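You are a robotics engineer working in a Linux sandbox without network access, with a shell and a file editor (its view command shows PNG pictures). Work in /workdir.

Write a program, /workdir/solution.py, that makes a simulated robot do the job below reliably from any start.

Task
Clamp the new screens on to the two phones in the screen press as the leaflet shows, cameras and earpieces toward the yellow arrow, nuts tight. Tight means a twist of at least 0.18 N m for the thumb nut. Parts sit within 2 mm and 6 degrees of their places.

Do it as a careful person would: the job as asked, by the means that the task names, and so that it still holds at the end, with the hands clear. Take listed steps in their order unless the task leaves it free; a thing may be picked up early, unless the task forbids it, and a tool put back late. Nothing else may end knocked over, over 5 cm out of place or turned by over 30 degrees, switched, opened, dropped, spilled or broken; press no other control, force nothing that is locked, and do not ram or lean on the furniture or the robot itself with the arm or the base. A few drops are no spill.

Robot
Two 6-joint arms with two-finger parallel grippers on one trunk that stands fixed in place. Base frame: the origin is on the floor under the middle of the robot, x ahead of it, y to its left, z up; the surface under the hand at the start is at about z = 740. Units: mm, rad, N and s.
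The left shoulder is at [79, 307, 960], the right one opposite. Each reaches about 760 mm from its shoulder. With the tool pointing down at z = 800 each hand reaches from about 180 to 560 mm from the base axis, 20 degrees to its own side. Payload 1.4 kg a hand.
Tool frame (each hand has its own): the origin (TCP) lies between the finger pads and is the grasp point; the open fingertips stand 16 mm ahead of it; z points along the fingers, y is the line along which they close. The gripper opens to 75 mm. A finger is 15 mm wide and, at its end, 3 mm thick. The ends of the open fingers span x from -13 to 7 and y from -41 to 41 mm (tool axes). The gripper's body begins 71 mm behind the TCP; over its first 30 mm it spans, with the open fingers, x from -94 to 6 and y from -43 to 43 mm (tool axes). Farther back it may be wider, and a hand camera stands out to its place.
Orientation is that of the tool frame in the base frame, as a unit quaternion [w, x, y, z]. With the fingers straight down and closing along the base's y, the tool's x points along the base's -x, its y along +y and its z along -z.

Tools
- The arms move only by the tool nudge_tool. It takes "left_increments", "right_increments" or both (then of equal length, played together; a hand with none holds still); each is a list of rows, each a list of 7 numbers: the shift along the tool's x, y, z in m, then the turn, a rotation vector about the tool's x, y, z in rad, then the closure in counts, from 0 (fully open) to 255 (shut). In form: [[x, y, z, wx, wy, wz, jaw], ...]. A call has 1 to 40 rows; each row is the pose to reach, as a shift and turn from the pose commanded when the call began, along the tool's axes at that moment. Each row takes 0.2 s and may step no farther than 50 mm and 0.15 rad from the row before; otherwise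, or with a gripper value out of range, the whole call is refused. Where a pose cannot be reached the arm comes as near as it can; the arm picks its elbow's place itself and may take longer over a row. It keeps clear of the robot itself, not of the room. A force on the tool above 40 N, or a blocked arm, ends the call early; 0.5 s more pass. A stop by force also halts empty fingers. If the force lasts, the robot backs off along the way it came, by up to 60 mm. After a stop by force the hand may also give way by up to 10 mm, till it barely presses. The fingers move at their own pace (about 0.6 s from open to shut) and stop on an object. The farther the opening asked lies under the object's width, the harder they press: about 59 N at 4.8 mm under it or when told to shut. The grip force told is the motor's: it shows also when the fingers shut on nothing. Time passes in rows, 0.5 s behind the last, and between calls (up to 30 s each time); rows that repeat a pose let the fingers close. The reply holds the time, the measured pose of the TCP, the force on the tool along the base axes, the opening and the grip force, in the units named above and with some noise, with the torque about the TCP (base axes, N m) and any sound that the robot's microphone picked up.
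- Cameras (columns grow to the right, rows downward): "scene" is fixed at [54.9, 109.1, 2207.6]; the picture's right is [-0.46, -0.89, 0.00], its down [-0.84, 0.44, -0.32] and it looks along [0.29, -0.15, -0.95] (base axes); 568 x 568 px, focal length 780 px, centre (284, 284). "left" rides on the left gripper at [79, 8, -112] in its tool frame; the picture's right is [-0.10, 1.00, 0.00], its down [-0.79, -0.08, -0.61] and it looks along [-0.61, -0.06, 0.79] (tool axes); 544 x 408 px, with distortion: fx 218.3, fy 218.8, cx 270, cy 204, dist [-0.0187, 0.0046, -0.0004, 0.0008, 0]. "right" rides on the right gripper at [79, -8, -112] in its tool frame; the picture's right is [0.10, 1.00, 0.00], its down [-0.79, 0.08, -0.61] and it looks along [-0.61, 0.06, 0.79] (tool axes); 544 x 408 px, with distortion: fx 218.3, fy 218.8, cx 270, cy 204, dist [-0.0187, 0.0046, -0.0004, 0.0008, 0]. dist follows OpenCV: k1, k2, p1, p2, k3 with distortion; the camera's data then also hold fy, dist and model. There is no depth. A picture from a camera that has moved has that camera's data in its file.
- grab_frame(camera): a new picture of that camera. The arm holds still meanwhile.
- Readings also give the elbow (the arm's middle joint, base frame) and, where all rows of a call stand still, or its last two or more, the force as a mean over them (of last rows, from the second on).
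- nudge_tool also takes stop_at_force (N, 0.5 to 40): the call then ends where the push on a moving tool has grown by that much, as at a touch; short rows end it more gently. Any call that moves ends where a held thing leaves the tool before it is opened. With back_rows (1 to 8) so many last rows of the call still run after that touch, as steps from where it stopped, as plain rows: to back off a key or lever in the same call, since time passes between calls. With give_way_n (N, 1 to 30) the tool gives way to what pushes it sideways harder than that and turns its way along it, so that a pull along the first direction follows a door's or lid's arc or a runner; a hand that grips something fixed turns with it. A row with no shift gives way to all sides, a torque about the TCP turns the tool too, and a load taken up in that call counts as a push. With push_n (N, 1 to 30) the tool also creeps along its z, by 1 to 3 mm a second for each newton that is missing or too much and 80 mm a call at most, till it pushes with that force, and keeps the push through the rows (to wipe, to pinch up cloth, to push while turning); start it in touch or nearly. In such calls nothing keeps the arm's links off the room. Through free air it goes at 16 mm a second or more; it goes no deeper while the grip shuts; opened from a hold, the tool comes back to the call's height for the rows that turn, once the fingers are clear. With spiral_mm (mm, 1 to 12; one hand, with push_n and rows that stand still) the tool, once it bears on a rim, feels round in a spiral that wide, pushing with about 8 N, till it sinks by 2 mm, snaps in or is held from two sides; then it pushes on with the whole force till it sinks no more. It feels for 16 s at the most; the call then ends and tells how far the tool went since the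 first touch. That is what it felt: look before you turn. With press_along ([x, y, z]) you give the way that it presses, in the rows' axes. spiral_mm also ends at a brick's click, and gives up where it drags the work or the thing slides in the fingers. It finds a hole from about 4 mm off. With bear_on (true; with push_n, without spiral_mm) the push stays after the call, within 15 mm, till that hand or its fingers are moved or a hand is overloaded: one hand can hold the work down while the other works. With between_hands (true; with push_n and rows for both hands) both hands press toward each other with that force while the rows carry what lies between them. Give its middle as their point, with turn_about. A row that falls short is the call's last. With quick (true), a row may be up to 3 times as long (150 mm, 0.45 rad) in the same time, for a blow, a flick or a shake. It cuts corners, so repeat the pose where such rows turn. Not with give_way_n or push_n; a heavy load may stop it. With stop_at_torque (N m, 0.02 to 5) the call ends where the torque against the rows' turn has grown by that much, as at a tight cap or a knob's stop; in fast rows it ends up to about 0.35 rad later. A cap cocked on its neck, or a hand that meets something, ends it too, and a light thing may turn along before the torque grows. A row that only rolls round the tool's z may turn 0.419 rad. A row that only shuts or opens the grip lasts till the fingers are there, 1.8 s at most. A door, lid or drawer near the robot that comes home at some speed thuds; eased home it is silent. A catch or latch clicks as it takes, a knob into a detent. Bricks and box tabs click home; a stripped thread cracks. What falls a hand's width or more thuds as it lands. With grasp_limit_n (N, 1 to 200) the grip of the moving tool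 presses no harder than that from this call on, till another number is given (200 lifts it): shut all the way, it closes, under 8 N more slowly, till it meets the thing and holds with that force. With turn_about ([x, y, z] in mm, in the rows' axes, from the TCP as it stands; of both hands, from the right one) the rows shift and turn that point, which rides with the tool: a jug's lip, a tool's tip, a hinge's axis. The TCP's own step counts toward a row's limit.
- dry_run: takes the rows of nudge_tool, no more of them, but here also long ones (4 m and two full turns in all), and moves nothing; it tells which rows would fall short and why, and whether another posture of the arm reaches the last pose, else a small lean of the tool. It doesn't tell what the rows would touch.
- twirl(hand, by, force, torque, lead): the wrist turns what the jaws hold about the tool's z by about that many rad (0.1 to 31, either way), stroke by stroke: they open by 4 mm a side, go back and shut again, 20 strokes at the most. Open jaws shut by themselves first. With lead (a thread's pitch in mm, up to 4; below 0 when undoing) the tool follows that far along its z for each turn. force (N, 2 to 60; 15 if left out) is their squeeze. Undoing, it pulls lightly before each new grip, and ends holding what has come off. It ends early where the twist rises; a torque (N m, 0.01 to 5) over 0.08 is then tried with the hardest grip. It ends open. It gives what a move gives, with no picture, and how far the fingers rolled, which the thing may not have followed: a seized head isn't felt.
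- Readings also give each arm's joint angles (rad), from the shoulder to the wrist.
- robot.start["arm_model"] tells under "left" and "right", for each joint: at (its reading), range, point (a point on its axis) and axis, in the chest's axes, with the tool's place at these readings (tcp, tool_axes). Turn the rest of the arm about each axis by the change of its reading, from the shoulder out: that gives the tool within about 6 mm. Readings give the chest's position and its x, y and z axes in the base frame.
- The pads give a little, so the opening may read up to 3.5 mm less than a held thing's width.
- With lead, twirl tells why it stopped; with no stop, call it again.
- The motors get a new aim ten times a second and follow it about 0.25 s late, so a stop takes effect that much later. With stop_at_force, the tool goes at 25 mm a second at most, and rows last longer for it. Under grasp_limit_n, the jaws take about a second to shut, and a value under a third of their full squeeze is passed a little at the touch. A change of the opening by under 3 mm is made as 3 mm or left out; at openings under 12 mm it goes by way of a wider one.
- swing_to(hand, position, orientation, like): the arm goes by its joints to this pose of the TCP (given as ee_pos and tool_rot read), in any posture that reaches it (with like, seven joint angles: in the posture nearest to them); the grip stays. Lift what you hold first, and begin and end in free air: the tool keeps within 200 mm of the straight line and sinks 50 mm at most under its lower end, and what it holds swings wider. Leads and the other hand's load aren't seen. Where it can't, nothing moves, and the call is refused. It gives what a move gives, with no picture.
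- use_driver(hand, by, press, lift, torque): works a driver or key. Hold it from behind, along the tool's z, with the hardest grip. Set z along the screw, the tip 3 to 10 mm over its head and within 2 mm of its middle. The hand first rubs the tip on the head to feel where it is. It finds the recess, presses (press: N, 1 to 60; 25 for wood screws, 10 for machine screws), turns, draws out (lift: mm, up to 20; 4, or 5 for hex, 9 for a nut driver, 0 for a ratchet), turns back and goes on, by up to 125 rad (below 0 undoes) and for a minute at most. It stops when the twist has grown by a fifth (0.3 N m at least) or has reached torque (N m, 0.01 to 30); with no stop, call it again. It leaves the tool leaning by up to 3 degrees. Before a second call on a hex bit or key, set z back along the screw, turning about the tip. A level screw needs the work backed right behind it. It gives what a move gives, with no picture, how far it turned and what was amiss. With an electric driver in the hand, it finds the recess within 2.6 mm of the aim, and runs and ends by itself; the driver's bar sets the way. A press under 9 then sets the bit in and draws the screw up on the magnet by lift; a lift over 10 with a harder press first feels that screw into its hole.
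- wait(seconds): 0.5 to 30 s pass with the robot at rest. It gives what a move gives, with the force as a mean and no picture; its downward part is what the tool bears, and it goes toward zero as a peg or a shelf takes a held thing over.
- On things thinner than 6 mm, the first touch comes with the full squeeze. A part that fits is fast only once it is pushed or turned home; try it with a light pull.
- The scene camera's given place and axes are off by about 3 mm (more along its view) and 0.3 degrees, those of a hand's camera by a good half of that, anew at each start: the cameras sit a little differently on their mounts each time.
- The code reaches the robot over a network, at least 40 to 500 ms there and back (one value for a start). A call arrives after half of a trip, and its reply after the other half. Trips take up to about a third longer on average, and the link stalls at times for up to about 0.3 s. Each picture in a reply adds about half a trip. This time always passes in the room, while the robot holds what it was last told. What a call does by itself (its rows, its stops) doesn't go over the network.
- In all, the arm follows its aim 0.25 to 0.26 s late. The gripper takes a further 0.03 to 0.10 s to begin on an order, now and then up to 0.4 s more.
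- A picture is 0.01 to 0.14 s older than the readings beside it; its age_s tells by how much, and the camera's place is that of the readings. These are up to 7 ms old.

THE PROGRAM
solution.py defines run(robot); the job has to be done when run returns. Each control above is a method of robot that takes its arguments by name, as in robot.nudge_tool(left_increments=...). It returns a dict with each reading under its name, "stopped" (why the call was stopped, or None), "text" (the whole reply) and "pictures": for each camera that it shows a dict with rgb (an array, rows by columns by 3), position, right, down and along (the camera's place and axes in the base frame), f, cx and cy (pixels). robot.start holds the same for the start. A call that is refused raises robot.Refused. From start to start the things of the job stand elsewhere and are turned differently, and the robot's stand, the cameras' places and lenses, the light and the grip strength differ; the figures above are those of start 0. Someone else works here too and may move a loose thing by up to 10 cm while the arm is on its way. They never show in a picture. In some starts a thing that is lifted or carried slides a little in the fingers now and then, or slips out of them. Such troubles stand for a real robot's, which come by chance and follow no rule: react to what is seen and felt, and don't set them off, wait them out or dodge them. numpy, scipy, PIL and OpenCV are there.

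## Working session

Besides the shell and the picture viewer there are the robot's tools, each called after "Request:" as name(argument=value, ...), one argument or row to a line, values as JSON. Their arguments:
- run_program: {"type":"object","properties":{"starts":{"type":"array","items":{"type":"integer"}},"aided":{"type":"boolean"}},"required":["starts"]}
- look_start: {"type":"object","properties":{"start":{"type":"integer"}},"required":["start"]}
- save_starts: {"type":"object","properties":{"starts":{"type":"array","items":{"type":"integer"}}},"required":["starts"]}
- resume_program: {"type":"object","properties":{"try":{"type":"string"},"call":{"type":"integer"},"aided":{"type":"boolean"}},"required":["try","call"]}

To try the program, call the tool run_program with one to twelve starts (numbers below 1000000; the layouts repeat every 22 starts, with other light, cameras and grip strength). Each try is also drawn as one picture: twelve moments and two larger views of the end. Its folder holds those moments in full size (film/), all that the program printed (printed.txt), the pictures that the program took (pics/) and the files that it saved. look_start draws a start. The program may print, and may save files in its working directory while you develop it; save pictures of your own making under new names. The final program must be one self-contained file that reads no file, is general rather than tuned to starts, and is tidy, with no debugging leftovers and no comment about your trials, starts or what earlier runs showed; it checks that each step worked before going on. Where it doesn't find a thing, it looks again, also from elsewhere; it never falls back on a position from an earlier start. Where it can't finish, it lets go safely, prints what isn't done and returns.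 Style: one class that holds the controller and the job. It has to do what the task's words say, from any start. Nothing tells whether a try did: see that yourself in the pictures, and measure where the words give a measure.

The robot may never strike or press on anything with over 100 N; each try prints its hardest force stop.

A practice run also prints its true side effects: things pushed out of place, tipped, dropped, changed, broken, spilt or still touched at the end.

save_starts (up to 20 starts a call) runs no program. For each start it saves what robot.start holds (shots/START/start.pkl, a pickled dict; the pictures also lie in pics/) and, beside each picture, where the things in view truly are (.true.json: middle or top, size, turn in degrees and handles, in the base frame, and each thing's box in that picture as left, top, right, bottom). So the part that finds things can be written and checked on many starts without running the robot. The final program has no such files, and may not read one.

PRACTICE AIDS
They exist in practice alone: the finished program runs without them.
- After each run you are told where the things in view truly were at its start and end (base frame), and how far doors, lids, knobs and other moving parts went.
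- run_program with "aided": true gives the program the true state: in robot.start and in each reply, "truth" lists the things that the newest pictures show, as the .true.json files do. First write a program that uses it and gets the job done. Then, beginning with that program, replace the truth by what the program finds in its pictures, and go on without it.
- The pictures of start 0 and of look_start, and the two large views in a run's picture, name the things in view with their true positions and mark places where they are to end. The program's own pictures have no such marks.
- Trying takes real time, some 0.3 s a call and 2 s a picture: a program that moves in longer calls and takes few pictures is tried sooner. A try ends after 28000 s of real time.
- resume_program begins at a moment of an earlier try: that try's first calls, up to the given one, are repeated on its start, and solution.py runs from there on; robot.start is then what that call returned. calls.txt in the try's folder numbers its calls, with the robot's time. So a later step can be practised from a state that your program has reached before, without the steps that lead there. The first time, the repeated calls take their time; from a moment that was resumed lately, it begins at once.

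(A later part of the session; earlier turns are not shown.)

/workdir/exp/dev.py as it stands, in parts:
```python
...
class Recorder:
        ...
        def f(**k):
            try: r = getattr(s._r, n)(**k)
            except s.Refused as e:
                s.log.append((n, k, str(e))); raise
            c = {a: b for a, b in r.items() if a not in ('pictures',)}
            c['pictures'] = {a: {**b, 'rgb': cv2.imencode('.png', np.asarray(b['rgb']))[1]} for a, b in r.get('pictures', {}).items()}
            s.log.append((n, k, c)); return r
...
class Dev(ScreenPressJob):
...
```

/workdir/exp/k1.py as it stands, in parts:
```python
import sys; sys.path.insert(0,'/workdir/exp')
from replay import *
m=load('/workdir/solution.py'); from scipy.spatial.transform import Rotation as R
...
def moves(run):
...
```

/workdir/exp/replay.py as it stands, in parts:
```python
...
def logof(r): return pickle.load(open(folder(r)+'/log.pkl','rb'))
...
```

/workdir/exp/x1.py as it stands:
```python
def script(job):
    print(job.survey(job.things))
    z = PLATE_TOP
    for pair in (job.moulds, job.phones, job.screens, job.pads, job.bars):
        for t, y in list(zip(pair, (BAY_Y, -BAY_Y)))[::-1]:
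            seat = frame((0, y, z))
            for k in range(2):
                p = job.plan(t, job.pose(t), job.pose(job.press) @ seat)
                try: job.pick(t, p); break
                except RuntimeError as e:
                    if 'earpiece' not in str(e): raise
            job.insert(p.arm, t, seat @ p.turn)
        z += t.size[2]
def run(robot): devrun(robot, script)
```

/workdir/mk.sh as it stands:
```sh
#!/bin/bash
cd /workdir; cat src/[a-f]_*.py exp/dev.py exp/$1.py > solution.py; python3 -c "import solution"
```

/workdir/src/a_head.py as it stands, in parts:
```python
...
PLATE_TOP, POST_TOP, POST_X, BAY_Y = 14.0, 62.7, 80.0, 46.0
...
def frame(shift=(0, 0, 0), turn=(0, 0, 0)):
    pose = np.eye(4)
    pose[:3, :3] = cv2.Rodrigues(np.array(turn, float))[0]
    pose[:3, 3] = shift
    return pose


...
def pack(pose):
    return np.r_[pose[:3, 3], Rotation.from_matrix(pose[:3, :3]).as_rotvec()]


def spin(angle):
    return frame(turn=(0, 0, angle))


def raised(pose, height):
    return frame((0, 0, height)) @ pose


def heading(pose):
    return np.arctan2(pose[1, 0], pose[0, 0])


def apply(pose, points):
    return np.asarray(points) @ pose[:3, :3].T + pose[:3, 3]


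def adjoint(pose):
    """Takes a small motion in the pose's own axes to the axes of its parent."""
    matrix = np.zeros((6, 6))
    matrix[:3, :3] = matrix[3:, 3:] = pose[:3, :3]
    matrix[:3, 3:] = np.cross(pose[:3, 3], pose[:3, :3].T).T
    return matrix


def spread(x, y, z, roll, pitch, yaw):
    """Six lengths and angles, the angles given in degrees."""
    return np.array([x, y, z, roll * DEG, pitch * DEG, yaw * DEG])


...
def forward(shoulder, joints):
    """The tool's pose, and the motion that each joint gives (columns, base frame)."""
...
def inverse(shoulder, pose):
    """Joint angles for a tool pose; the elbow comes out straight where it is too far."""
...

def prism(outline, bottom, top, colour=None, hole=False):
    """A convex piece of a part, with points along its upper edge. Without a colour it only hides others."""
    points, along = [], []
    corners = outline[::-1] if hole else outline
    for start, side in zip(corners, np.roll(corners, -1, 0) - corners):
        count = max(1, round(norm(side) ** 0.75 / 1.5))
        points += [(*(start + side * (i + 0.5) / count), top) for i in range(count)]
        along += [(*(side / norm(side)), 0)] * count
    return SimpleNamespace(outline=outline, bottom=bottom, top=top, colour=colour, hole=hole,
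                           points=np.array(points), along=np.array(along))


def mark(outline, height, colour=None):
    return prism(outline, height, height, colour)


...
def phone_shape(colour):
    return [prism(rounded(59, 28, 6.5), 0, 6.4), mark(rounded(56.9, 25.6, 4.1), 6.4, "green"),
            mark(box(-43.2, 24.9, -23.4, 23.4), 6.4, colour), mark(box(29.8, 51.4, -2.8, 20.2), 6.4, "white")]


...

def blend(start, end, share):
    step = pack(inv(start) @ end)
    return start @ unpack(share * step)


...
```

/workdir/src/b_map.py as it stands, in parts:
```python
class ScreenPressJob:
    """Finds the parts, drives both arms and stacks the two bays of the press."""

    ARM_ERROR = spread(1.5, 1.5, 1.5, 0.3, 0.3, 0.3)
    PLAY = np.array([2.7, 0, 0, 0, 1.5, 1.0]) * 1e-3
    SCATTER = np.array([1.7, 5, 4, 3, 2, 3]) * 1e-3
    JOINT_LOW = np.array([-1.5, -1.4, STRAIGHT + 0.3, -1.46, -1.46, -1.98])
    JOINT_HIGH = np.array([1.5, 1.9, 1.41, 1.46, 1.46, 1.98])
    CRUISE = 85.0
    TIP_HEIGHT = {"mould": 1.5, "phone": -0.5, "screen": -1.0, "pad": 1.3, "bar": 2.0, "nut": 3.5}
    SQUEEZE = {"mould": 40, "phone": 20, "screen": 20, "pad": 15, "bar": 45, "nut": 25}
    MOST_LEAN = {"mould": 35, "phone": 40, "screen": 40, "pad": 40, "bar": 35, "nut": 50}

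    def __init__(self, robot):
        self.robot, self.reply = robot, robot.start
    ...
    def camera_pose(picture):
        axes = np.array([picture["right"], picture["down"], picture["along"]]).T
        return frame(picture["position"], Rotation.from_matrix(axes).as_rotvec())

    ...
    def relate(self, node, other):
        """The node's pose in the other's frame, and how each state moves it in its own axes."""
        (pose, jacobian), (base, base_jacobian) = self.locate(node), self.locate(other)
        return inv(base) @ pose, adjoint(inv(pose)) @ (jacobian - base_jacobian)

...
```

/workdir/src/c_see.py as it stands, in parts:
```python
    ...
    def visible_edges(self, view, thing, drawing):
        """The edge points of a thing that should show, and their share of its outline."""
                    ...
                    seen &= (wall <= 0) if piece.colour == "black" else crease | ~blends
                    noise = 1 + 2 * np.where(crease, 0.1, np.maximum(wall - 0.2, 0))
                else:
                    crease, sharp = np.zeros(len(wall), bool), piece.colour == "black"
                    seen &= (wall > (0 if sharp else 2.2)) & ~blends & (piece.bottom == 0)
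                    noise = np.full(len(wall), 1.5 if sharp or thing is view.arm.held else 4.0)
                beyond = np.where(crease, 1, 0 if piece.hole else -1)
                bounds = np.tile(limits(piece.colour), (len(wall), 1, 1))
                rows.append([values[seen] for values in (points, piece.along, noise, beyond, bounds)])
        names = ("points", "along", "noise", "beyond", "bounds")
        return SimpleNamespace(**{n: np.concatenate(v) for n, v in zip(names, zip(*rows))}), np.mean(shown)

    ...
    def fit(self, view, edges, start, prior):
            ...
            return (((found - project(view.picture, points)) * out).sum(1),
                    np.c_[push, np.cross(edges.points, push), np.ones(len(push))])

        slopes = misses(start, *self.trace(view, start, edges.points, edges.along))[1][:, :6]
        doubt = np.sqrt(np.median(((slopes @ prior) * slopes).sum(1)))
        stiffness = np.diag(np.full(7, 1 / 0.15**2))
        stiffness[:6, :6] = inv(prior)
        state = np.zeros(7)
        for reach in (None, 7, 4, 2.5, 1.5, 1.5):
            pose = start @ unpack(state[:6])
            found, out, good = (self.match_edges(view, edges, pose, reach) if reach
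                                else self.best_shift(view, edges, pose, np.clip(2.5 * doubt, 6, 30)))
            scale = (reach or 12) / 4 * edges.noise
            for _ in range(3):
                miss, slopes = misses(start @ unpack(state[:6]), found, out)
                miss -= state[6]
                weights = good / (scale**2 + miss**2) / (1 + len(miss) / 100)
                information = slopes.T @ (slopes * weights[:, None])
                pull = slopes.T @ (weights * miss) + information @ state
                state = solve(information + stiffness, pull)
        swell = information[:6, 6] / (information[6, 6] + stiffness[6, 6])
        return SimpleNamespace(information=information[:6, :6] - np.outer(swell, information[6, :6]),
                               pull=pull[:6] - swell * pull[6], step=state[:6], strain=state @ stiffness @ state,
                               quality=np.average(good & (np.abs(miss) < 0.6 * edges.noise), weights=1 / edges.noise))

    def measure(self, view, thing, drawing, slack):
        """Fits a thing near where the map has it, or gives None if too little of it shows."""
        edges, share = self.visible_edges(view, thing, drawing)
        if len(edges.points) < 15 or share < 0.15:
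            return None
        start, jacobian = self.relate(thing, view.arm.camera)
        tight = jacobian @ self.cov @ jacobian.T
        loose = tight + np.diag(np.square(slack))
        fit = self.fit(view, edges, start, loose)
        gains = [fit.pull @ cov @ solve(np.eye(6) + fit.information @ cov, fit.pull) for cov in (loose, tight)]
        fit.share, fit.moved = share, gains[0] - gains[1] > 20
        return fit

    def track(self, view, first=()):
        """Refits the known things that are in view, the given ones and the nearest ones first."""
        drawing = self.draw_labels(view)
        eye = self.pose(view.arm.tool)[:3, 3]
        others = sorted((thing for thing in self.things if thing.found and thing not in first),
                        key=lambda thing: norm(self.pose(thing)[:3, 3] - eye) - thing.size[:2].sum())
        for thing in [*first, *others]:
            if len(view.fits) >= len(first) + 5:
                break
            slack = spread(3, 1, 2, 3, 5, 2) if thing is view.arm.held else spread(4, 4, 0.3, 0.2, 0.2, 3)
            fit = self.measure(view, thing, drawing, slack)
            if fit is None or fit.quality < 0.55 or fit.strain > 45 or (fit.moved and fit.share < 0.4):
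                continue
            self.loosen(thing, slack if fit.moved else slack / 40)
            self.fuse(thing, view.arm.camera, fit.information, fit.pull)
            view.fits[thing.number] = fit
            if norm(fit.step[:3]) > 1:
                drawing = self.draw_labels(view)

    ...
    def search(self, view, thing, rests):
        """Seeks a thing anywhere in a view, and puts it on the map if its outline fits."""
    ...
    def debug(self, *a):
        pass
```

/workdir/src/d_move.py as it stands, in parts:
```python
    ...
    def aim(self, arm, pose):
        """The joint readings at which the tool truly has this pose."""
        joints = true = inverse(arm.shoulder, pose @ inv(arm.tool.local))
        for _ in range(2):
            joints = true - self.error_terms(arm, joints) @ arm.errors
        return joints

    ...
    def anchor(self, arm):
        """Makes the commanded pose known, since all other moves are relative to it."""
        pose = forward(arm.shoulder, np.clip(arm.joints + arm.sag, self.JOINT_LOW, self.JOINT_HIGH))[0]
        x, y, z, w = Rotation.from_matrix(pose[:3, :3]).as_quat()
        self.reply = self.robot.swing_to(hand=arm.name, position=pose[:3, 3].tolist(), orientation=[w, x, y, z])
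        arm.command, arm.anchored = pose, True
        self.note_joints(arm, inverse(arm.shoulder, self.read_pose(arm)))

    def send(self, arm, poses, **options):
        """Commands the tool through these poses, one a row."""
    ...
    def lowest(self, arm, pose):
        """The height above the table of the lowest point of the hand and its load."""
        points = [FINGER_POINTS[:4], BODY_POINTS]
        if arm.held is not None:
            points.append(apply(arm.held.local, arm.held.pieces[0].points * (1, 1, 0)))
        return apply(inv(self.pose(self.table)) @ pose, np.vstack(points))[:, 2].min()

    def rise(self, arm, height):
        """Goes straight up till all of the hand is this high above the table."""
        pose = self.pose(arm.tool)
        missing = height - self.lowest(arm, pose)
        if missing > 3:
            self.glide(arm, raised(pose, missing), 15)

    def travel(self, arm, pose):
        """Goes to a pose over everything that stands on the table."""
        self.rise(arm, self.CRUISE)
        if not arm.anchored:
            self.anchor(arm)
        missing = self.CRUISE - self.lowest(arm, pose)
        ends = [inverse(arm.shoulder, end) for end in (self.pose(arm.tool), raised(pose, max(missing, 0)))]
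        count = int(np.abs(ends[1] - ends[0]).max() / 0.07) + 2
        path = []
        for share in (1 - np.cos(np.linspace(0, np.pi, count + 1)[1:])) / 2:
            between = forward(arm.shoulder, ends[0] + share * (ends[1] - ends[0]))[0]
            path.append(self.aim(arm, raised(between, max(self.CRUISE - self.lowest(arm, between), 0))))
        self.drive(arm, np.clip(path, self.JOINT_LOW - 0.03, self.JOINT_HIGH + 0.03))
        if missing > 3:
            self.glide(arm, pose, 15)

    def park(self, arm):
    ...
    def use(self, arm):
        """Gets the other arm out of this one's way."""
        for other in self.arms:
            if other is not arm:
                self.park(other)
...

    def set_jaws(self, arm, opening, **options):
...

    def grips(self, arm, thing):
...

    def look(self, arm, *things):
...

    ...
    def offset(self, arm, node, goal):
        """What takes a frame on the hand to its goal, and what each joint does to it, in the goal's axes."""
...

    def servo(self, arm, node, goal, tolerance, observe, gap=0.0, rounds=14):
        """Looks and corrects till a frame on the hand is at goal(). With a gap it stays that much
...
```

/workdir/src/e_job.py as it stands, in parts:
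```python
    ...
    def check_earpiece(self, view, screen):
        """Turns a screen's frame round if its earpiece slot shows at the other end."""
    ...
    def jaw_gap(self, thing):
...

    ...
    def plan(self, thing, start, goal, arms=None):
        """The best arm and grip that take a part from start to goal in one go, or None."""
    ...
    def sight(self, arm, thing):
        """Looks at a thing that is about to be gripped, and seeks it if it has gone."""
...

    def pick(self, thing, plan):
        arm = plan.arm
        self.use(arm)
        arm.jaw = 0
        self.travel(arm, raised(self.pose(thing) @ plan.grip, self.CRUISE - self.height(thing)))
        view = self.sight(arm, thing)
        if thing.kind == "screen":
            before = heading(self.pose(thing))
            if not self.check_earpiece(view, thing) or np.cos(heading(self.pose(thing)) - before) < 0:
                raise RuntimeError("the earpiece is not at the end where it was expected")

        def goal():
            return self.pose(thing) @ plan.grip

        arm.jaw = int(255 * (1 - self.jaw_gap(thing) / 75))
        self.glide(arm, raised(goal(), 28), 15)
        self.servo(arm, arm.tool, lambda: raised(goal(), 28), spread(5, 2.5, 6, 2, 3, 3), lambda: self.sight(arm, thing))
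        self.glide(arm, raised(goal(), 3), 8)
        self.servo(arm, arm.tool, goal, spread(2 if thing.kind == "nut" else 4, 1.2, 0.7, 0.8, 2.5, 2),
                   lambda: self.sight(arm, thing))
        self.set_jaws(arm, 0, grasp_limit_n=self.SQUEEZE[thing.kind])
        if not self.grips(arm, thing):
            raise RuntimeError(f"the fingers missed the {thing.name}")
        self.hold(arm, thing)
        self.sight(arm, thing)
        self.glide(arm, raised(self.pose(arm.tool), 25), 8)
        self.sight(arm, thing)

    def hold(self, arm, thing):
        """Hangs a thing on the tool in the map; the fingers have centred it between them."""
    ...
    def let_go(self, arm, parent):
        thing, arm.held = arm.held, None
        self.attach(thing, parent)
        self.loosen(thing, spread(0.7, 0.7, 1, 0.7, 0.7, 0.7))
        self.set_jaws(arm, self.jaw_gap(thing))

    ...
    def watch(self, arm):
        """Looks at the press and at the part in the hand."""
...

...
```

```bash
cd /workdir && cat > exp/k2.py <<'EOF'
from k1 import *
o=moves(sys.argv[1]); st,L=logof(sys.argv[1]); lo,hi=int(sys.argv[2]),int(sys.argv[3])
X={h:np.mean([np.linalg.inv(a['M'])@m.Dev.camera_pose(L[a['i']][2]['pictures'][h]) for a in o[:-1] if a['h']==h and L[a['i']][0]=='grab_frame'],0) for h in ('left','right')}
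p=None
for a in o:
    if lo<a['i']<hi and L[a['i']][0]=='grab_frame':
        h=a['h']; M2=m.Dev.camera_pose(L[a['i']][2]['pictures'][h])@np.linalg.inv(X[h])
        print(a['i'],h[0],'dcmd',(a['C']-p['C'])[:3,3].round(1),'dread',(a['M']-p['M'])[:3,3].round(1),'err',(a['M']-a['C'])[:3,3].round(1),'pic-read',(M2-a['M'])[:3,3].round(1),a['c'][h+'_wrist_force'],a['c'].get(h+'_mean force'),a['c'][h+'_moment'])
    p=a
EOF
cd exp; python3 k2.py 008 84 110; python3 k2.py 008 36 56
```

```text
85 l dcmd [  2.   -1.4 -21.5] dread [  2.   -1.3 -16.9] err [0.5 0.8 5.8] pic-read [0.  0.  0.2] [-1.2, 1.1, 1.0] None [-0.01, 0.09, 0.0]
87 l dcmd [ 2.6 -5.5  0.3] dread [ 2.3 -3.2 -4.6] err [0.2 3.1 0.8] pic-read [-0.2  0.1 -0. ] [4.1, -4.2, 0.6] None [0.09, 0.07, 0.02]
89 l dcmd [-2.1  4.8  9.8] dread [-2.5  3.2 -1.2] err [ -0.2   1.6 -10.1] pic-read [-0.1  0.1 -0.1] [5.1, -4.6, -1.3] None [0.02, 0.03, 0.07]
91 l dcmd [ 5.6 -4.7  5.7] dread [ 2.3 -2.1  3.5] err [ -3.5   4.2 -12.4] pic-read [0. 0. 0.] [-1.9, 2.2, -2.4] None [0.01, -0.04, -0.03]
93 l dcmd [-5.7  5.3 -6.3] dread [-2.8  1.9  2.5] err [-0.6  0.8 -3.5] pic-read [ 0.2 -0.1 -0. ] [-2.7, 3.1, -1.4] None [-0.04, -0.02, -0.05]
95 l dcmd [ 3.2 -3.2 -7.6] dread [ 4.3 -2.6 -3.3] err [0.5 1.4 0.8] pic-read [-0.5 -0.2  0.3] [-1.7, 1.6, -0.3] None [-0.01, 0.01, 0.0]
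97 l dcmd [-1.7  1.9  7.8] dread [-2.6  3.6 -1. ] err [-0.4  3.1 -8. ] pic-read [-0.6 -1.   0.1] [5.4, -4.6, -1.5] None [-0.04, 0.02, 0.0]
99 l dcmd [ 4.6 -3.5  3.6] dread [ 3.2 -3.9  4.5] err [-1.8  2.7 -7.1] pic-read [ 0.3 -0.2  0.2] [-3.7, 3.7, -3.1] None [-0.02, -0.05, 0.01]
101 l dcmd [-5.3  4.9 -7.3] dread [-3.7  3.9 -4.8] err [-0.2  1.7 -4.7] pic-read [-0.4 -0.6 -0.4] [5.4, -4.9, -1.0] None [0.03, 0.06, 0.0]
103 l dcmd [ 4.  -3.6  5.1] dread [ 3.3 -3.7  4.9] err [-0.9  1.6 -4.9] pic-read [ 0.  -0.1  0. ] [-4.2, 2.5, -2.4] None [-0.04, -0.05, 0.0]
105 l dcmd [-2.7  2.4 -2.8] dread [-2.6  2.3 -3.7] err [-0.8  1.5 -5.8] pic-read [-0.1  0.4 -0.2] [4.4, -4.4, -0.7] None [-0.03, 0.04, 0.03]
107 l dcmd [ -2.7   2.7 -13.5] dread [-1.4  1.  -4.6] err [ 0.5 -0.2  3.1] pic-read [ 0.2 -0.  -0.3] [-4.6, 4.8, -0.9] None [0.03, 0.12, -0.04]
109 l dcmd [  1.7  -4.  -42.8] dread [  0.3  -2.4 -12.6] err [-0.9  1.5 33.3] pic-read [ 0.1  0.1 -0.1] [4.2, -2.4, 11.6] None [0.12, 0.13, 0.01]
38 r dcmd [  6.4  -0.6 -21.7] dread [  3.6  -2.1 -25.1] err [ 0.1 -0.4  5.2] pic-read [-0.2  0.1  0. ] [-2.0, 0.8, 1.1] None [-0.06, 0.03, 0.01]
40 r dcmd [-3.2 -2.7 -0.6] dread [-2.  -0.4 -3.5] err [1.3 1.9 2.3] pic-read [-0.  -0.1  0. ] [2.4, 0.8, 1.3] None [0.04, 0.04, 0.07]
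42 r dcmd [0. 0. 0.] dread [0.  0.4 0. ] err [1.3 2.3 2.3] pic-read [-0.1 -0.2  0.1] [1.6, 0.4, 0.8] [0.03, 0.19, 1.11] [0.07, 0.05, 0.07]
44 r dcmd [ 2.2  1.2 34.2] dread [-4.4 -1.4 18.8] err [ -5.3  -0.3 -13. ] pic-read [0.2 0.1 0. ] [0.9, -0.3, -2.4] None [0.04, -0.05, -0.03]
47 r dcmd [-63.5 108.8  -5. ] dread [-62.7 110.5   1. ] err [-2.6 -0.5 -7.9] pic-read [-0.1 -0.2  0.2] [2.7, 0.8, -1.6] None [0.04, 0.07, 0.08]
49 r dcmd [ -3.5  -0.9 -26.5] dread [  0.8   0.7 -12.1] err [1.7 1.2 6.6] pic-read [-0.2 -0.2  0.1] [0.0, 0.4, 1.6] None [-0.03, 0.07, 0.03]
51 r dcmd [ 1.9  3.4 -4. ] dread [ 1.   0.2 -6.2] err [ 0.8 -2.1  4.4] pic-read [-0.2  0.2  0.2] [-5.7, -1.8, 0.3] None [0.01, 0.0, -0.04]
53 r dcmd [-4.2 -4.1 -8.7] dread [-2.9 -1.6 -8.5] err [2.2 0.4 4.6] pic-read [0.1 0.  0.4] [-0.3, 0.0, 1.1] None [0.01, 0.07, -0.03]
55 r dcmd [ -1.4   3.5 -42.9] dread [ -0.3   2.2 -42.2] err [ 3.2 -0.9  5.2] pic-read [0.  0.3 0.2] [0.7, 0.3, 2.0] None [-0.05, 0.06, 0.0]
```

```bash
cd /workdir && grep -E "cand black" runs/008_start11/dev.txt | head -20; python3 exp/replay.py 008 12 16 --raw
```

```text
[12]   cand black screen [469. 192.  11.] 1.00 0.86 0
```

View /workdir/v/a.png

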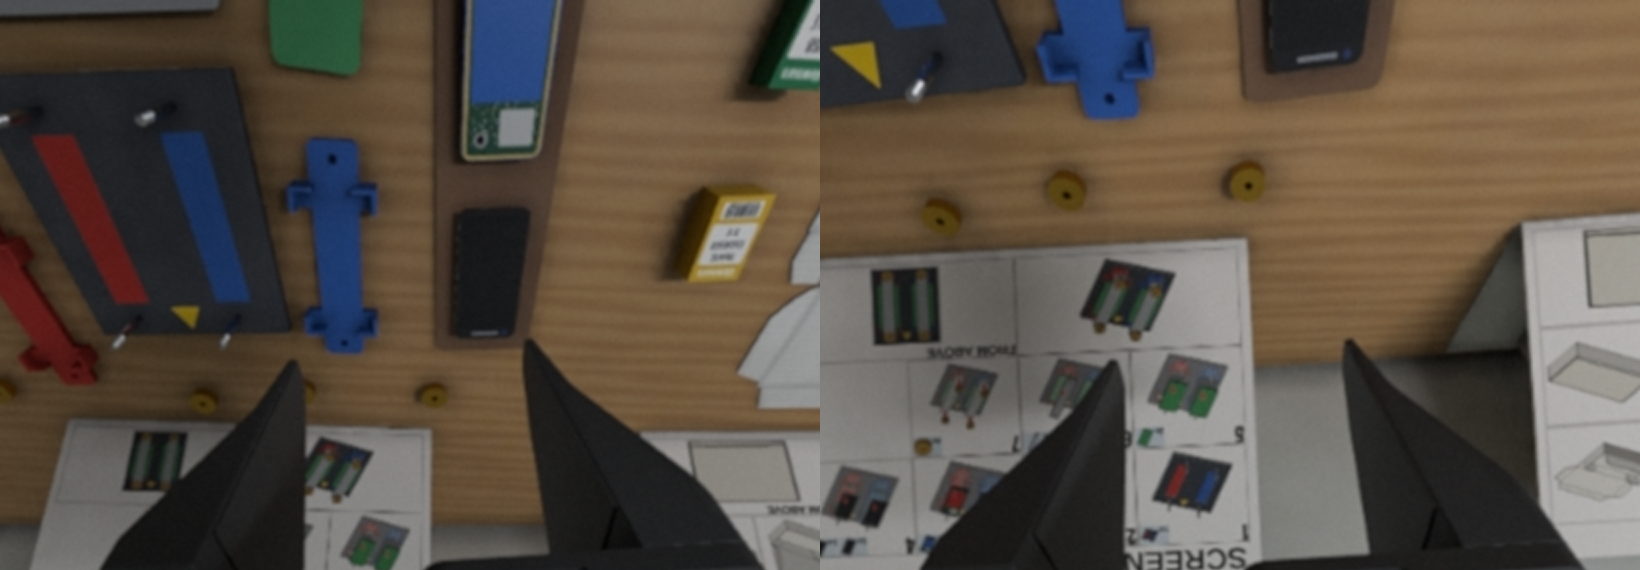

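```bash
cd /workdir && grep -E "cand" runs/008_start11/dev.txt | tail -12
```

```text
[7]   cand bar [217. -78.   0.] 1.00 1.00 1
[7]   cand bar [220. -54.   0.] 1.00 1.00 14
[7]   cand bar [ 214. -102.    0.] 1.00 1.00 16
[9]   cand nut [ 595. -105.    0.] 1.00 0.93 1
[9]   cand nut [592. 135.   0.] 1.00 0.87 4
[9]   cand nut [592. 135.   0.] 1.00 0.87 4
[12]   cand blue phone [316. 195.  11.] 0.67 0.65 4
[12]   cand black screen [469. 192.  11.] 1.00 0.86 0
[14]   cand blue phone [316. 195.  11.] 1.00 0.59 4
[25]   cand blue phone [319. 198.  11.] 0.64 0.78 3
[27]   cand blue phone [319. 198.  11.] 1.00 0.60 3
[32]   cand blue phone [319. 195.  11.] 0.73 0.72 6
```

```bash
cd /workdir && cat > exp/ed.py <<'EOF'
import re
def sub(path,old,new,n=1):
    p='/workdir/src/'+[f for f in __import__('os').listdir('/workdir/src') if f.startswith(path)][0]; s=open(p).read()
    assert s.count(old)>=1,('missing',old[:70]); assert n!=1 or s.count(old)==1,('many',old[:70]); open(p,'w').write(s.replace(old,new))
def method(path,name,new):
    p='/workdir/src/'+[f for f in __import__('os').listdir('/workdir/src') if f.startswith(path)][0]; s=open(p).read()
    m=re.search(r'^    def '+name+r'\(.*?(?=^    def |^    @|^    # |\Z)',s,re.S|re.M); assert m,name
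    open(p,'w').write(s[:m.start()]+(new.strip('\n')+'\n\n' if new else '')+s[m.end():])
EOF
cat > /tmp/e.py <<'EOF'
import sys; sys.path.insert(0,'/workdir/exp')
from ed import *
sub('a','colour=None, hole=False):','colour=None, hole=False, noise=1.0):')
sub('a','colour=colour, hole=hole,\n','colour=colour, hole=hole, noise=noise,\n')
sub('a','''def mark(outline, height, colour=None):
    return prism(outline, height, height, colour)''','''def mark(outline, height, colour, noise=1.0):
    return prism(outline, height, height, colour, noise=noise)''')
sub('a','6.4, "green")','6.4, "green", 1.8)')
sub('c','(points, piece.along, noise, beyond, bounds)','(points, piece.along, noise * piece.noise, beyond, bounds)')
sub('c','''        for reach in (None, 7, 4, 2.5, 1.5, 1.5):''','''        for reach in (None, 7, 4, 2.5, 1.5, 1.5) if doubt > 1.3 else (3, 2, 1.5, 1.5):''')
sub('c','''        swell = information''','''        good &= np.abs(miss) < edges.noise * np.clip(start[2, 3] / 300, 0.6, 1)
        swell = information''')
sub('c','quality=np.average(good & (np.abs(miss) < 0.6 * edges.noise), weights=1 / edges.noise))','quality=np.average(good, weights=1 / edges.noise))')
method('c','measure','''
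    def measure(self, view, thing, drawing, slack):
        """Fits a thing where the map has it, and with more slack if that suits the picture better."""
        edges, share = self.visible_edges(view, thing, drawing)
        if len(edges.points) < 15 or share < 0.15:
            return None
        start, jacobian = self.relate(thing, view.arm.camera)
        tight = jacobian @ self.cov @ jacobian.T
        loose = tight + np.diag(np.square(slack))
        fit = self.fit(view, edges, start, tight + np.diag(np.square(slack / 6)))
        if fit.quality < 0.9 and slack.any():
            other = self.fit(view, edges, start, loose)
            fit = other if other.quality > fit.quality + 0.08 else fit
        gains = [fit.pull @ cov @ solve(np.eye(6) + fit.information @ cov, fit.pull) for cov in (loose, tight)]
        fit.share, fit.moved, fit.strain = share, gains[0] - gains[1] > 20, fit.step @ solve(loose, fit.step)
        return fit
''')
sub('c',' strain=state @ stiffness @ state,','')
sub('c','spread(3, 1, 2, 3, 5, 2) if thing is view.arm.held','spread(3, 0.6, 2, 2, 5, 1.5) if thing is view.arm.held')
sub('b','''    JOINT_LOW''','''    STIFFNESS = np.array([80, 80, 80, 10, 10, 10]) * 1e3
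    JOINT_LOW''')
method('d','drive','''
    def lever(self, arm, joints):
        """How each joint moves the tool's origin and turns the tool, along the base axes."""
        pose, motions = forward(arm.shoulder, joints)
        return adjoint(frame(-pose[:3, 3])) @ motions

    def drive(self, arm, path, pushes=None, **options):
        """Runs through joint readings, leading each joint by its friction. Without pushes (forces for the
        tool to exert, one a row) it moves through free air, and learns that lead from where it ends."""
        start, path = arm.joints, np.array(path)
        steps = np.diff(np.vstack([start, path]), axis=0)
        ways = np.sign(steps)
        leads = arm.sag + ways * arm.band
        now = inverse(arm.shoulder, arm.command)
        idle = ~steps.any(0)
        leads[:, idle] = np.clip(now - start, arm.sag - arm.band / 2, arm.sag + arm.band / 2)[idle]
        if pushes is not None:
            leads = leads + np.asarray(pushes) @ self.lever(arm, path[-1])[:3] / self.STIFFNESS
        commands, poses = [now, *(path + leads)], []
        for before, after in zip(commands, commands[1:]):
            step = pack(inv(forward(arm.shoulder, before)[0]) @ forward(arm.shoulder, after)[0])
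            count = int(max(norm(step[:3]) / 47, norm(step[3:]) / 0.14)) + 1
            poses += [forward(arm.shoulder, joints)[0] for joints in np.linspace(before, after, count + 1)[1:]]
        self.send(arm, poses + poses[-1:], **options)
        if pushes is None:
            short = np.clip(path[-1] - arm.joints, -0.02, 0.02) * ~idle
            rates = (0.3, 0.4) if len(path) == 1 else (0.3, 0.15)
            arm.sag = arm.sag + rates[0] * short
            arm.band = np.clip(arm.band + rates[1] * short * ways[-1], 0, 0.035)
        if arm.held is not None and not self.grips(arm, arm.held):
            raise RuntimeError(f"the {arm.held.name} slipped out")
''')
method('d','glide','''
    def line(self, arm, pose, pitch):
        """Joint readings that take the tool along a straight line, by about pitch mm a row."""
        start = self.pose(arm.tool)
        step = pack(inv(start) @ pose)
        count = int(max(norm(step[:3]) / pitch, norm(step[3:]) / 0.06)) + 2
        shares = np.sin(np.linspace(0, np.pi / 2, count + 1)[1:])
        path = np.array([self.aim(arm, blend(start, pose, share)) for share in shares])
        return path + self.PLAY * np.sign(path - arm.joints - arm.play)

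    def glide(self, arm, pose, pitch=12.0):
        self.drive(arm, self.line(arm, pose, pitch))
''')
method('d','travel','''
    def travel(self, arm, pose):
        """Goes up, over everything that stands on the table, and down to a pose."""
        if not arm.anchored:
            self.rise(arm, self.CRUISE)
            self.anchor(arm)
        ends = [self.pose(arm.tool), pose]
        climbs = [max(self.CRUISE - self.lowest(arm, end), 0) for end in ends]
        first, last = (inverse(arm.shoulder, raised(end, climb)) for end, climb in zip(ends, climbs))
        poses = [raised(ends[0], climbs[0] * share) for share in eased(climbs[0] / 14)]
        for share in eased(np.abs(last - first).max() / 0.07 + 1):
            between = forward(arm.shoulder, first + share * (last - first))[0]
            poses.append(raised(between, max(self.CRUISE - self.lowest(arm, between), 0)))
        poses += [raised(pose, climbs[1] * (1 - share)) for share in eased(climbs[1] / 12)]
        self.drive(arm, np.clip([self.aim(arm, each) for each in poses], self.JOINT_LOW - 0.03, self.JOINT_HIGH + 0.03))
''')
sub('a','''def blend(''','''def eased(rows):
    """Shares of a move, row by row, that starts and ends gently."""
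    return (1 - np.cos(np.linspace(0, np.pi, int(np.ceil(rows)) + 1)[1:])) / 2


def blend(''')
method('e','pick','''
    def pick(self, thing, plan):
        def goal():
            return self.pose(thing) @ plan.grip

        arm = plan.arm
        self.use(arm)
        arm.jaw = 0
        self.travel(arm, raised(goal(), 45))
        view = self.sight(arm, thing)
        if thing.kind == "screen":
            before = heading(self.pose(thing))
            if not self.check_earpiece(view, thing) or np.cos(heading(self.pose(thing)) - before) < 0:
                raise RuntimeError("the earpiece is not at the end where it was expected")
        arm.jaw = int(255 * (1 - self.jaw_gap(thing) / 75))
        self.glide(arm, raised(goal(), 0.5), 8)
        self.servo(arm, arm.tool, goal, spread(2 if thing.kind == "nut" else 4, 1.5, 0.7, 0.8, 2.5, 2),
                   lambda: self.sight(arm, thing))
        self.set_jaws(arm, 0, grasp_limit_n=self.SQUEEZE[thing.kind])
        if not self.grips(arm, thing):
            raise RuntimeError(f"the fingers missed the {thing.name}")
        self.hold(arm, thing)
        self.sight(arm, thing)
''')
method('e','insert','''
    def engage(self, arm, mouth, tolerance):
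        """Lines the held part up over a pose in the press, and lowers it a little way past that."""
        thing = arm.held

        def goal(depth=0.5):
            return self.pose(self.press) @ raised(mouth, -depth)

        self.travel(arm, goal(-8) @ inv(thing.local))
        for _ in range(6):
            self.servo(arm, thing, goal, tolerance, lambda: self.watch(arm), gap=4.5)
            error, effects = self.offset(arm, thing, goal(5))
            lowered = arm.joints + np.eye(6)[1] * error[2] / effects[2, 1]
            self.drive(arm, np.linspace(arm.joints, lowered, 4)[1:], np.zeros(3))
            self.watch(arm)
            self.debug("sunk", thing, mouth)
            if mouth[2, 3] - self.relate(thing, self.press)[0][2, 3] > 1.5:
                return
            self.glide(arm, goal(-4) @ inv(thing.local))
        raise RuntimeError(f"the {thing.name} does not go in")

    def lower(self, arm, seat):
        """Slides the held part down its guides, and works it to and fro where it catches."""
        thing = arm.held

        def goal(height):
            return self.pose(self.press) @ raised(seat, height) @ inv(thing.local)

        def left():
            return self.relate(thing, self.press)[0][2, 3] - seat[2, 3]

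        sway = 1.5 if thing.kind in ("mould", "bar") else 0
        for number in range(8):
            before = left()
            path = self.line(arm, goal(before - 14 if before > 34 else 0), 1.2 if before > 34 or before < 14 else 2.5)
            way = apply(spin(number * np.pi / 2), self.pose(self.press)[:3, 0])
            pushes = np.outer(np.sin(np.arange(len(path))[::-1] * np.pi / 3), sway * way) + (0, 0, -1.5)
            self.drive(arm, path, pushes)
            self.watch(arm)
            self.debug("lowered", thing, seat)
            if left() < 1.3:
                return
            sway = 2 if before - left() < 9 else 0
        raise RuntimeError(f"the {thing.name} is stuck")

    def insert(self, arm, thing, seat):
        on_posts = thing.kind in ("mould", "bar")
        mouth = raised(seat, (POST_TOP if on_posts else PLATE_TOP + 22) - seat[2, 3])
        self.engage(arm, mouth if mouth[2, 3] > seat[2, 3] + 4 else raised(seat, 4),
                    spread(0.6, 0.55, 2.5, 1.5, 1, 0.3) if on_posts else spread(0.8, 0.8, 2.5, 1.5, 1.2, 0.6))
        self.lower(arm, seat)
        self.let_go(arm, self.press)
        self.rise(arm, self.CRUISE)
        self.look(arm, self.press, thing)
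        self.debug("seated", thing, seat)
''')
sub('e','''        thing, arm.held = arm.held, None
''','''        self.drive(arm, [arm.joints], np.zeros(3))
        thing, arm.held = arm.held, None
''')
EOF
python3 /tmp/e.py; sed -i 's/z = PLATE_TOP$/z = PLATE_TOP + 0.7/' exp/x1.py; ./mk.sh x1
```

```text
(no output)
```

Request:
run_program(
  starts=[11,2],
)

```text
start 11: the program ran to its end; ended at 237 s after 147 calls; force stops 0; side effects: sp phone1 is still touched; sp screen1 is still touched; picture: runs/009_start11/film.png
truly, at the start (base frame, mm): screen press middle [421.0, -76.0, 771.0], turned -92.0 degrees; blue phone mould middle [460.0, 66.0, 750.0], turned -95.0 degrees; screenless blue phone middle [325.0, 194.0, 754.0], turned -90.0 degrees; black phone screen middle [477.0, 193.0, 752.0], turned -90.0 degrees; pressure pad middle [270.0, 80.0, 743.0], turned -100.0 degrees; pressure bar middle [226.0, -77.0, 745.0], turned -6.0 degrees; red phone mould middle [489.0, -231.0, 750.0], turned -90.0 degrees; screenless red phone middle [290.0, -339.0, 754.0], turned -96.0 degrees; white phone screen middle [441.0, -355.0, 752.0], turned -96.0 degrees; pressure pad middle [305.0, -232.0, 743.0], turned -98.0 degrees; pressure bar middle [278.0, -72.0, 745.0], turned -2.0 degrees; thumb nut middle [607.0, 146.0, 748.0], turned -71.0 degrees; thumb nut middle [583.0, -322.0, 748.0], turned 83.0 degrees; thumb nut middle [597.0, 6.0, 748.0], turned 161.0 degrees; thumb nut middle [606.0, -104.0, 748.0], turned 166.0 degrees; green cable box middle [314.0, 377.0, 752.0], turned -94.0 degrees
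truly, at the end (base frame, mm): screen press middle [421.0, -76.0, 771.0], turned -92.0 degrees; blue phone mould middle [422.0, -30.0, 764.0], turned -92.0 degrees; screenless blue phone middle [422.0, -30.0, 765.0], turned -92.0 degrees; black phone screen middle [477.0, 193.0, 752.0], turned -90.0 degrees; pressure pad middle [270.0, 80.0, 743.0], turned -100.0 degrees; pressure bar middle [226.0, -77.0, 745.0], turned -6.0 degrees; red phone mould middle [419.0, -122.0, 764.0], turned -92.0 degrees; screenless red phone middle [419.0, -122.0, 765.0], turned -92.0 degrees; white phone screen middle [420.0, -122.0, 772.0], turned -92.0 degrees; pressure pad middle [305.0, -232.0, 743.0], turned -98.0 degrees; pressure bar middle [278.0, -72.0, 745.0], turned -2.0 degrees; thumb nut middle [607.0, 146.0, 748.0], turned -71.0 degrees; thumb nut middle [583.0, -322.0, 748.0], turned 83.0 degrees; thumb nut middle [597.0, 6.0, 748.0], turned 161.0 degrees; thumb nut middle [606.0, -104.0, 748.0], turned 166.0 degrees; green cable box middle [314.0, 377.0, 752.0], turned -94.0 degrees
True
Traceback (most recent call last):
  File "solution.py", line 1132, in devrun
    try: script(job)
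         ~~~~~~^^^^^
  File "solution.py", line 1147, in script
    job.insert(p.arm, t, seat @ p.turn)
    ~~~~~~~~~~^^^^^^^^^^^^^^^^^^^^^^^^^
  File "solution.py", line 1090, in insert
    self.lower(arm, seat)
    ~~~~~~~~~~^^^^^^^^^^^
  File "solution.py", line 1083, in lower
    raise RuntimeError(f"the {thing.name} is stuck")
RuntimeError: the white screen is stuck

calls 147 real 329 cpu 13

start 2: the program ran to its end; ended at 144 s after 85 calls; force stops 0; side effects: none; picture: runs/009_start2/film.png
truly, at the start (base frame, mm): screen press middle [411.0, -141.0, 766.0], turned -94.0 degrees; blue phone mould middle [449.0, 20.0, 745.0], turned -94.0 degrees; screenless blue phone middle [284.0, 141.0, 749.0], turned -84.0 degrees; black phone screen middle [435.0, 158.0, 747.0], turned -84.0 degrees; pressure pad middle [274.0, 29.0, 738.0], turned -93.0 degrees; pressure bar middle [206.0, -111.0, 740.0], turned -7.0 degrees; red phone mould middle [436.0, -286.0, 745.0], turned -91.0 degrees; screenless red phone middle [300.0, -415.0, 749.0], turned -96.0 degrees; white phone screen middle [452.0, -431.0, 747.0], turned -96.0 degrees; pressure pad middle [263.0, -320.0, 738.0], turned -93.0 degrees; pressure bar middle [266.0, -136.0, 740.0], turned -3.0 degrees; thumb nut middle [558.0, -65.0, 743.0], turned -65.0 degrees; thumb nut middle [564.0, -147.0, 743.0], turned -59.0 degrees; thumb nut middle [645.0, 123.0, 743.0], turned 75.0 degrees; thumb nut middle [549.0, -222.0, 743.0], turned -84.0 degrees; brown parts mat middle [359.0, 149.0, 740.0], turned -84.0 degrees
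truly, at the end (base frame, mm): screen press middle [411.0, -141.0, 766.0], turned -94.0 degrees; blue phone mould middle [414.0, -96.0, 759.0], turned -94.0 degrees; screenless blue phone middle [284.0, 141.0, 749.0], turned -84.0 degrees; black phone screen middle [435.0, 158.0, 747.0], turned -84.0 degrees; pressure pad middle [274.0, 29.0, 738.0], turned -93.0 degrees; pressure bar middle [206.0, -111.0, 740.0], turned -7.0 degrees; red phone mould middle [407.0, -188.0, 759.0], turned -94.0 degrees; screenless red phone middle [407.0, -188.0, 760.0], turned -94.0 degrees; white phone screen middle [452.0, -431.0, 747.0], turned -96.0 degrees; pressure pad middle [263.0, -320.0, 738.0], turned -93.0 degrees; pressure bar middle [266.0, -136.0, 740.0], turned -3.0 degrees; thumb nut middle [564.0, -147.0, 743.0], turned -59.0 degrees; thumb nut middle [645.0, 123.0, 743.0], turned 75.0 degrees; thumb nut middle [549.0, -222.0, 743.0], turned -84.0 degrees; return box right front ear middle [298.0, 424.0, 736.0], turned to 0.0 degrees (shut 90.0, open 0.0); green cable box middle [312.0, 324.0, 747.0], turned -95.0 degrees
truly, parts that move: return box right front ear turns from 90 (shut) to 0 (open) degrees: 0 at the start, 0 to 0 on the way, 0 at the end
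True
Traceback (most recent call last):
  File "solution.py", line 1132, in devrun
    try: script(job)
         ~~~~~~^^^^^
  File "solution.py", line 1144, in script
    try: job.pick(t, p); break
         ~~~~~~~~^^^^^^
  File "solution.py", line 1129, in pick
    s.say('PICK', t.name, p.arm.name, f'lean {p.lean / DEG:.0f} cost {p.cost:.0f}', p.grip[:3, 3], 'at', s.pose(t)[:3, 3]); super().pick(t, p)
                          ^^^^^
AttributeError: 'NoneType' object has no attribute 'arm'

calls 85 real 170 cpu 10
```

```bash
cd /workdir; for r in runs/009*; do echo $r; grep -E "PICK|SUNK|LOWERED|SEATED" $r/dev.txt | sed 's/ F .*//' | cut -c1-110; done
```

```text
runs/009_start11
[14] PICK red mould right lean 5 cost 1 [-0.9  0.  18. ] at [ 481.8 -233.   742.5]
[31] SUNK red mould [-0.7 -0.7 -2.9 -0.8  0.7  0. ]
[33] LOWERED red mould [ 0.3 -0.8 25.6 -0.1  0.   0.1]
[35] LOWERED red mould [-0.6 -0.9  1.   0.   0.1  0.1]
[39] SEATED red mould [-0.6 -0.8  0.9  0.1  0.2  0. ]
[39] PICK blue mould left lean 5 cost 1 [ 0.9 -0.  18. ] at [454.3  65.6 739.2]
[54] SUNK blue mould [ 0.6 -0.2 -5.1  0.1 -0.5  0.1]
[56] LOWERED blue mould [ 0.9 -0.9 35.1  0.1 -0.  -0.1]
[58] LOWERED blue mould [ 0.9 -0.8 35.1  0.1 -0.  -0. ]
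[60] LOWERED blue mould [ 0.4 -0.5  9.5 -0.8 -0.4  0.1]
[62] LOWERED blue mould [-0.4  0.1  0.7 -0.1 -0.   0.1]
[66] SEATED blue mould [-0.4  0.1  0.8 -0.1 -0.   0.1]
[66] PICK red phone right lean -5 cost 9 [ 0.9  0.  16. ] at [ 284.1 -340.8  748.6]
[83] SUNK red phone [-1.4 -0.1 -3.7 -0.4  0.8  0.1]
[85] LOWERED red phone [ 0.3  0.  -2.   0.  -0.   0.3]
[89] SEATED red phone [ 0.2  0.1 -2.7 -0.1  0.1  0.2]
[89] PICK blue phone left lean 5 cost 1 [-0.9  0.  16. ] at [321.5 193.4 748.3]
[110] SUNK blue phone [ 0.8  0.4 -3.8  0.9  0.6  0.2]
[112] LOWERED blue phone [ 1.9 -0.3 -1.7  0.2 -0.2  0.1]
[116] SEATED blue phone [ 0.7  0.2 -3.1  0.2 -0.2  0. ]
[116] PICK white screen right lean 5 cost 1 [-0.9  0.  15.5] at [ 435.8 -358.3  748.1]
[131] SUNK white screen [-0.5 -0.5 -3.3 -0.5  0.9 -0.1]
[133] LOWERED white screen [ 0.1 -0.1  2.3 -0.1  0.2  0. ]
[135] LOWERED white screen [ 0.1 -0.   2.2 -0.   0.1 -0. ]
[137] LOWERED white screen [ 0.1 -0.   2.1 -0.1 -0.   0. ]
[139] LOWERED white screen [ 0.2 -0.   2.2 -0.   0.   0.1]
[141] LOWERED white screen [ 0.2  0.   2.2  0.  -0.   0.1]
[143] LOWERED white screen [ 0.2  0.   2.1 -0.  -0.   0.1]
[145] LOWERED white screen [ 0.2 -0.   2.1  0.1  0.   0. ]
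[147] LOWERED white screen [ 0.2 -0.   2.1 -0.  -0.   0.1]
runs/009_start2
[14] PICK red mould right lean 5 cost 1 [-0.9  0.  18. ] at [ 430.1 -285.7  740.9]
[31] SUNK red mould [-0.7 -0.8 -3.1  0.1  0.6 -0.1]
[33] LOWERED red mould [-0.2 -0.7 27.4 -0.3 -1.  -0. ]
[35] LOWERED red mould [-0.5 -0.9  1.1 -0.1  0.1  0. ]
[39] SEATED red mould [-0.5 -0.7  1.   0.   0.2 -0. ]
[39] PICK blue mould right lean 5 cost 1 [-0.9  0.  18. ] at [440.5  21.8 735.8]
[55] SUNK blue mould [-0.7 -0.5 -4.1 -1.1  0.8 -0.1]
[57] LOWERED blue mould [-0.2 -0.4 24.6  0.  -0.5  0. ]
[59] LOWERED blue mould [-0.7 -0.5  0.6 -0.   0.1 -0. ]
[63] SEATED blue mould [-0.6 -0.4  0.5 -0.  -0.  -0. ]
[63] PICK red phone right lean 0 cost 4 [-0.   0.  15.5] at [ 295.7 -415.   745.9]
[79] SUNK red phone [ 0.1 -0.4 -3.7  0.   0.5 -0.1]
[81] LOWERED red phone [ 0.6 -0.7 -1.7 -0.  -0.1 -0. ]
[85] SEATED red phone [ 0.5 -1.  -2.6 -0.   0.  -0.1]
    s.say('PICK', t.name, p.arm.name, f'lean {p.lean / DEG:.0f} cost {p.cost:.0f}', p.grip[:3, 3], 'at', s.pos
```

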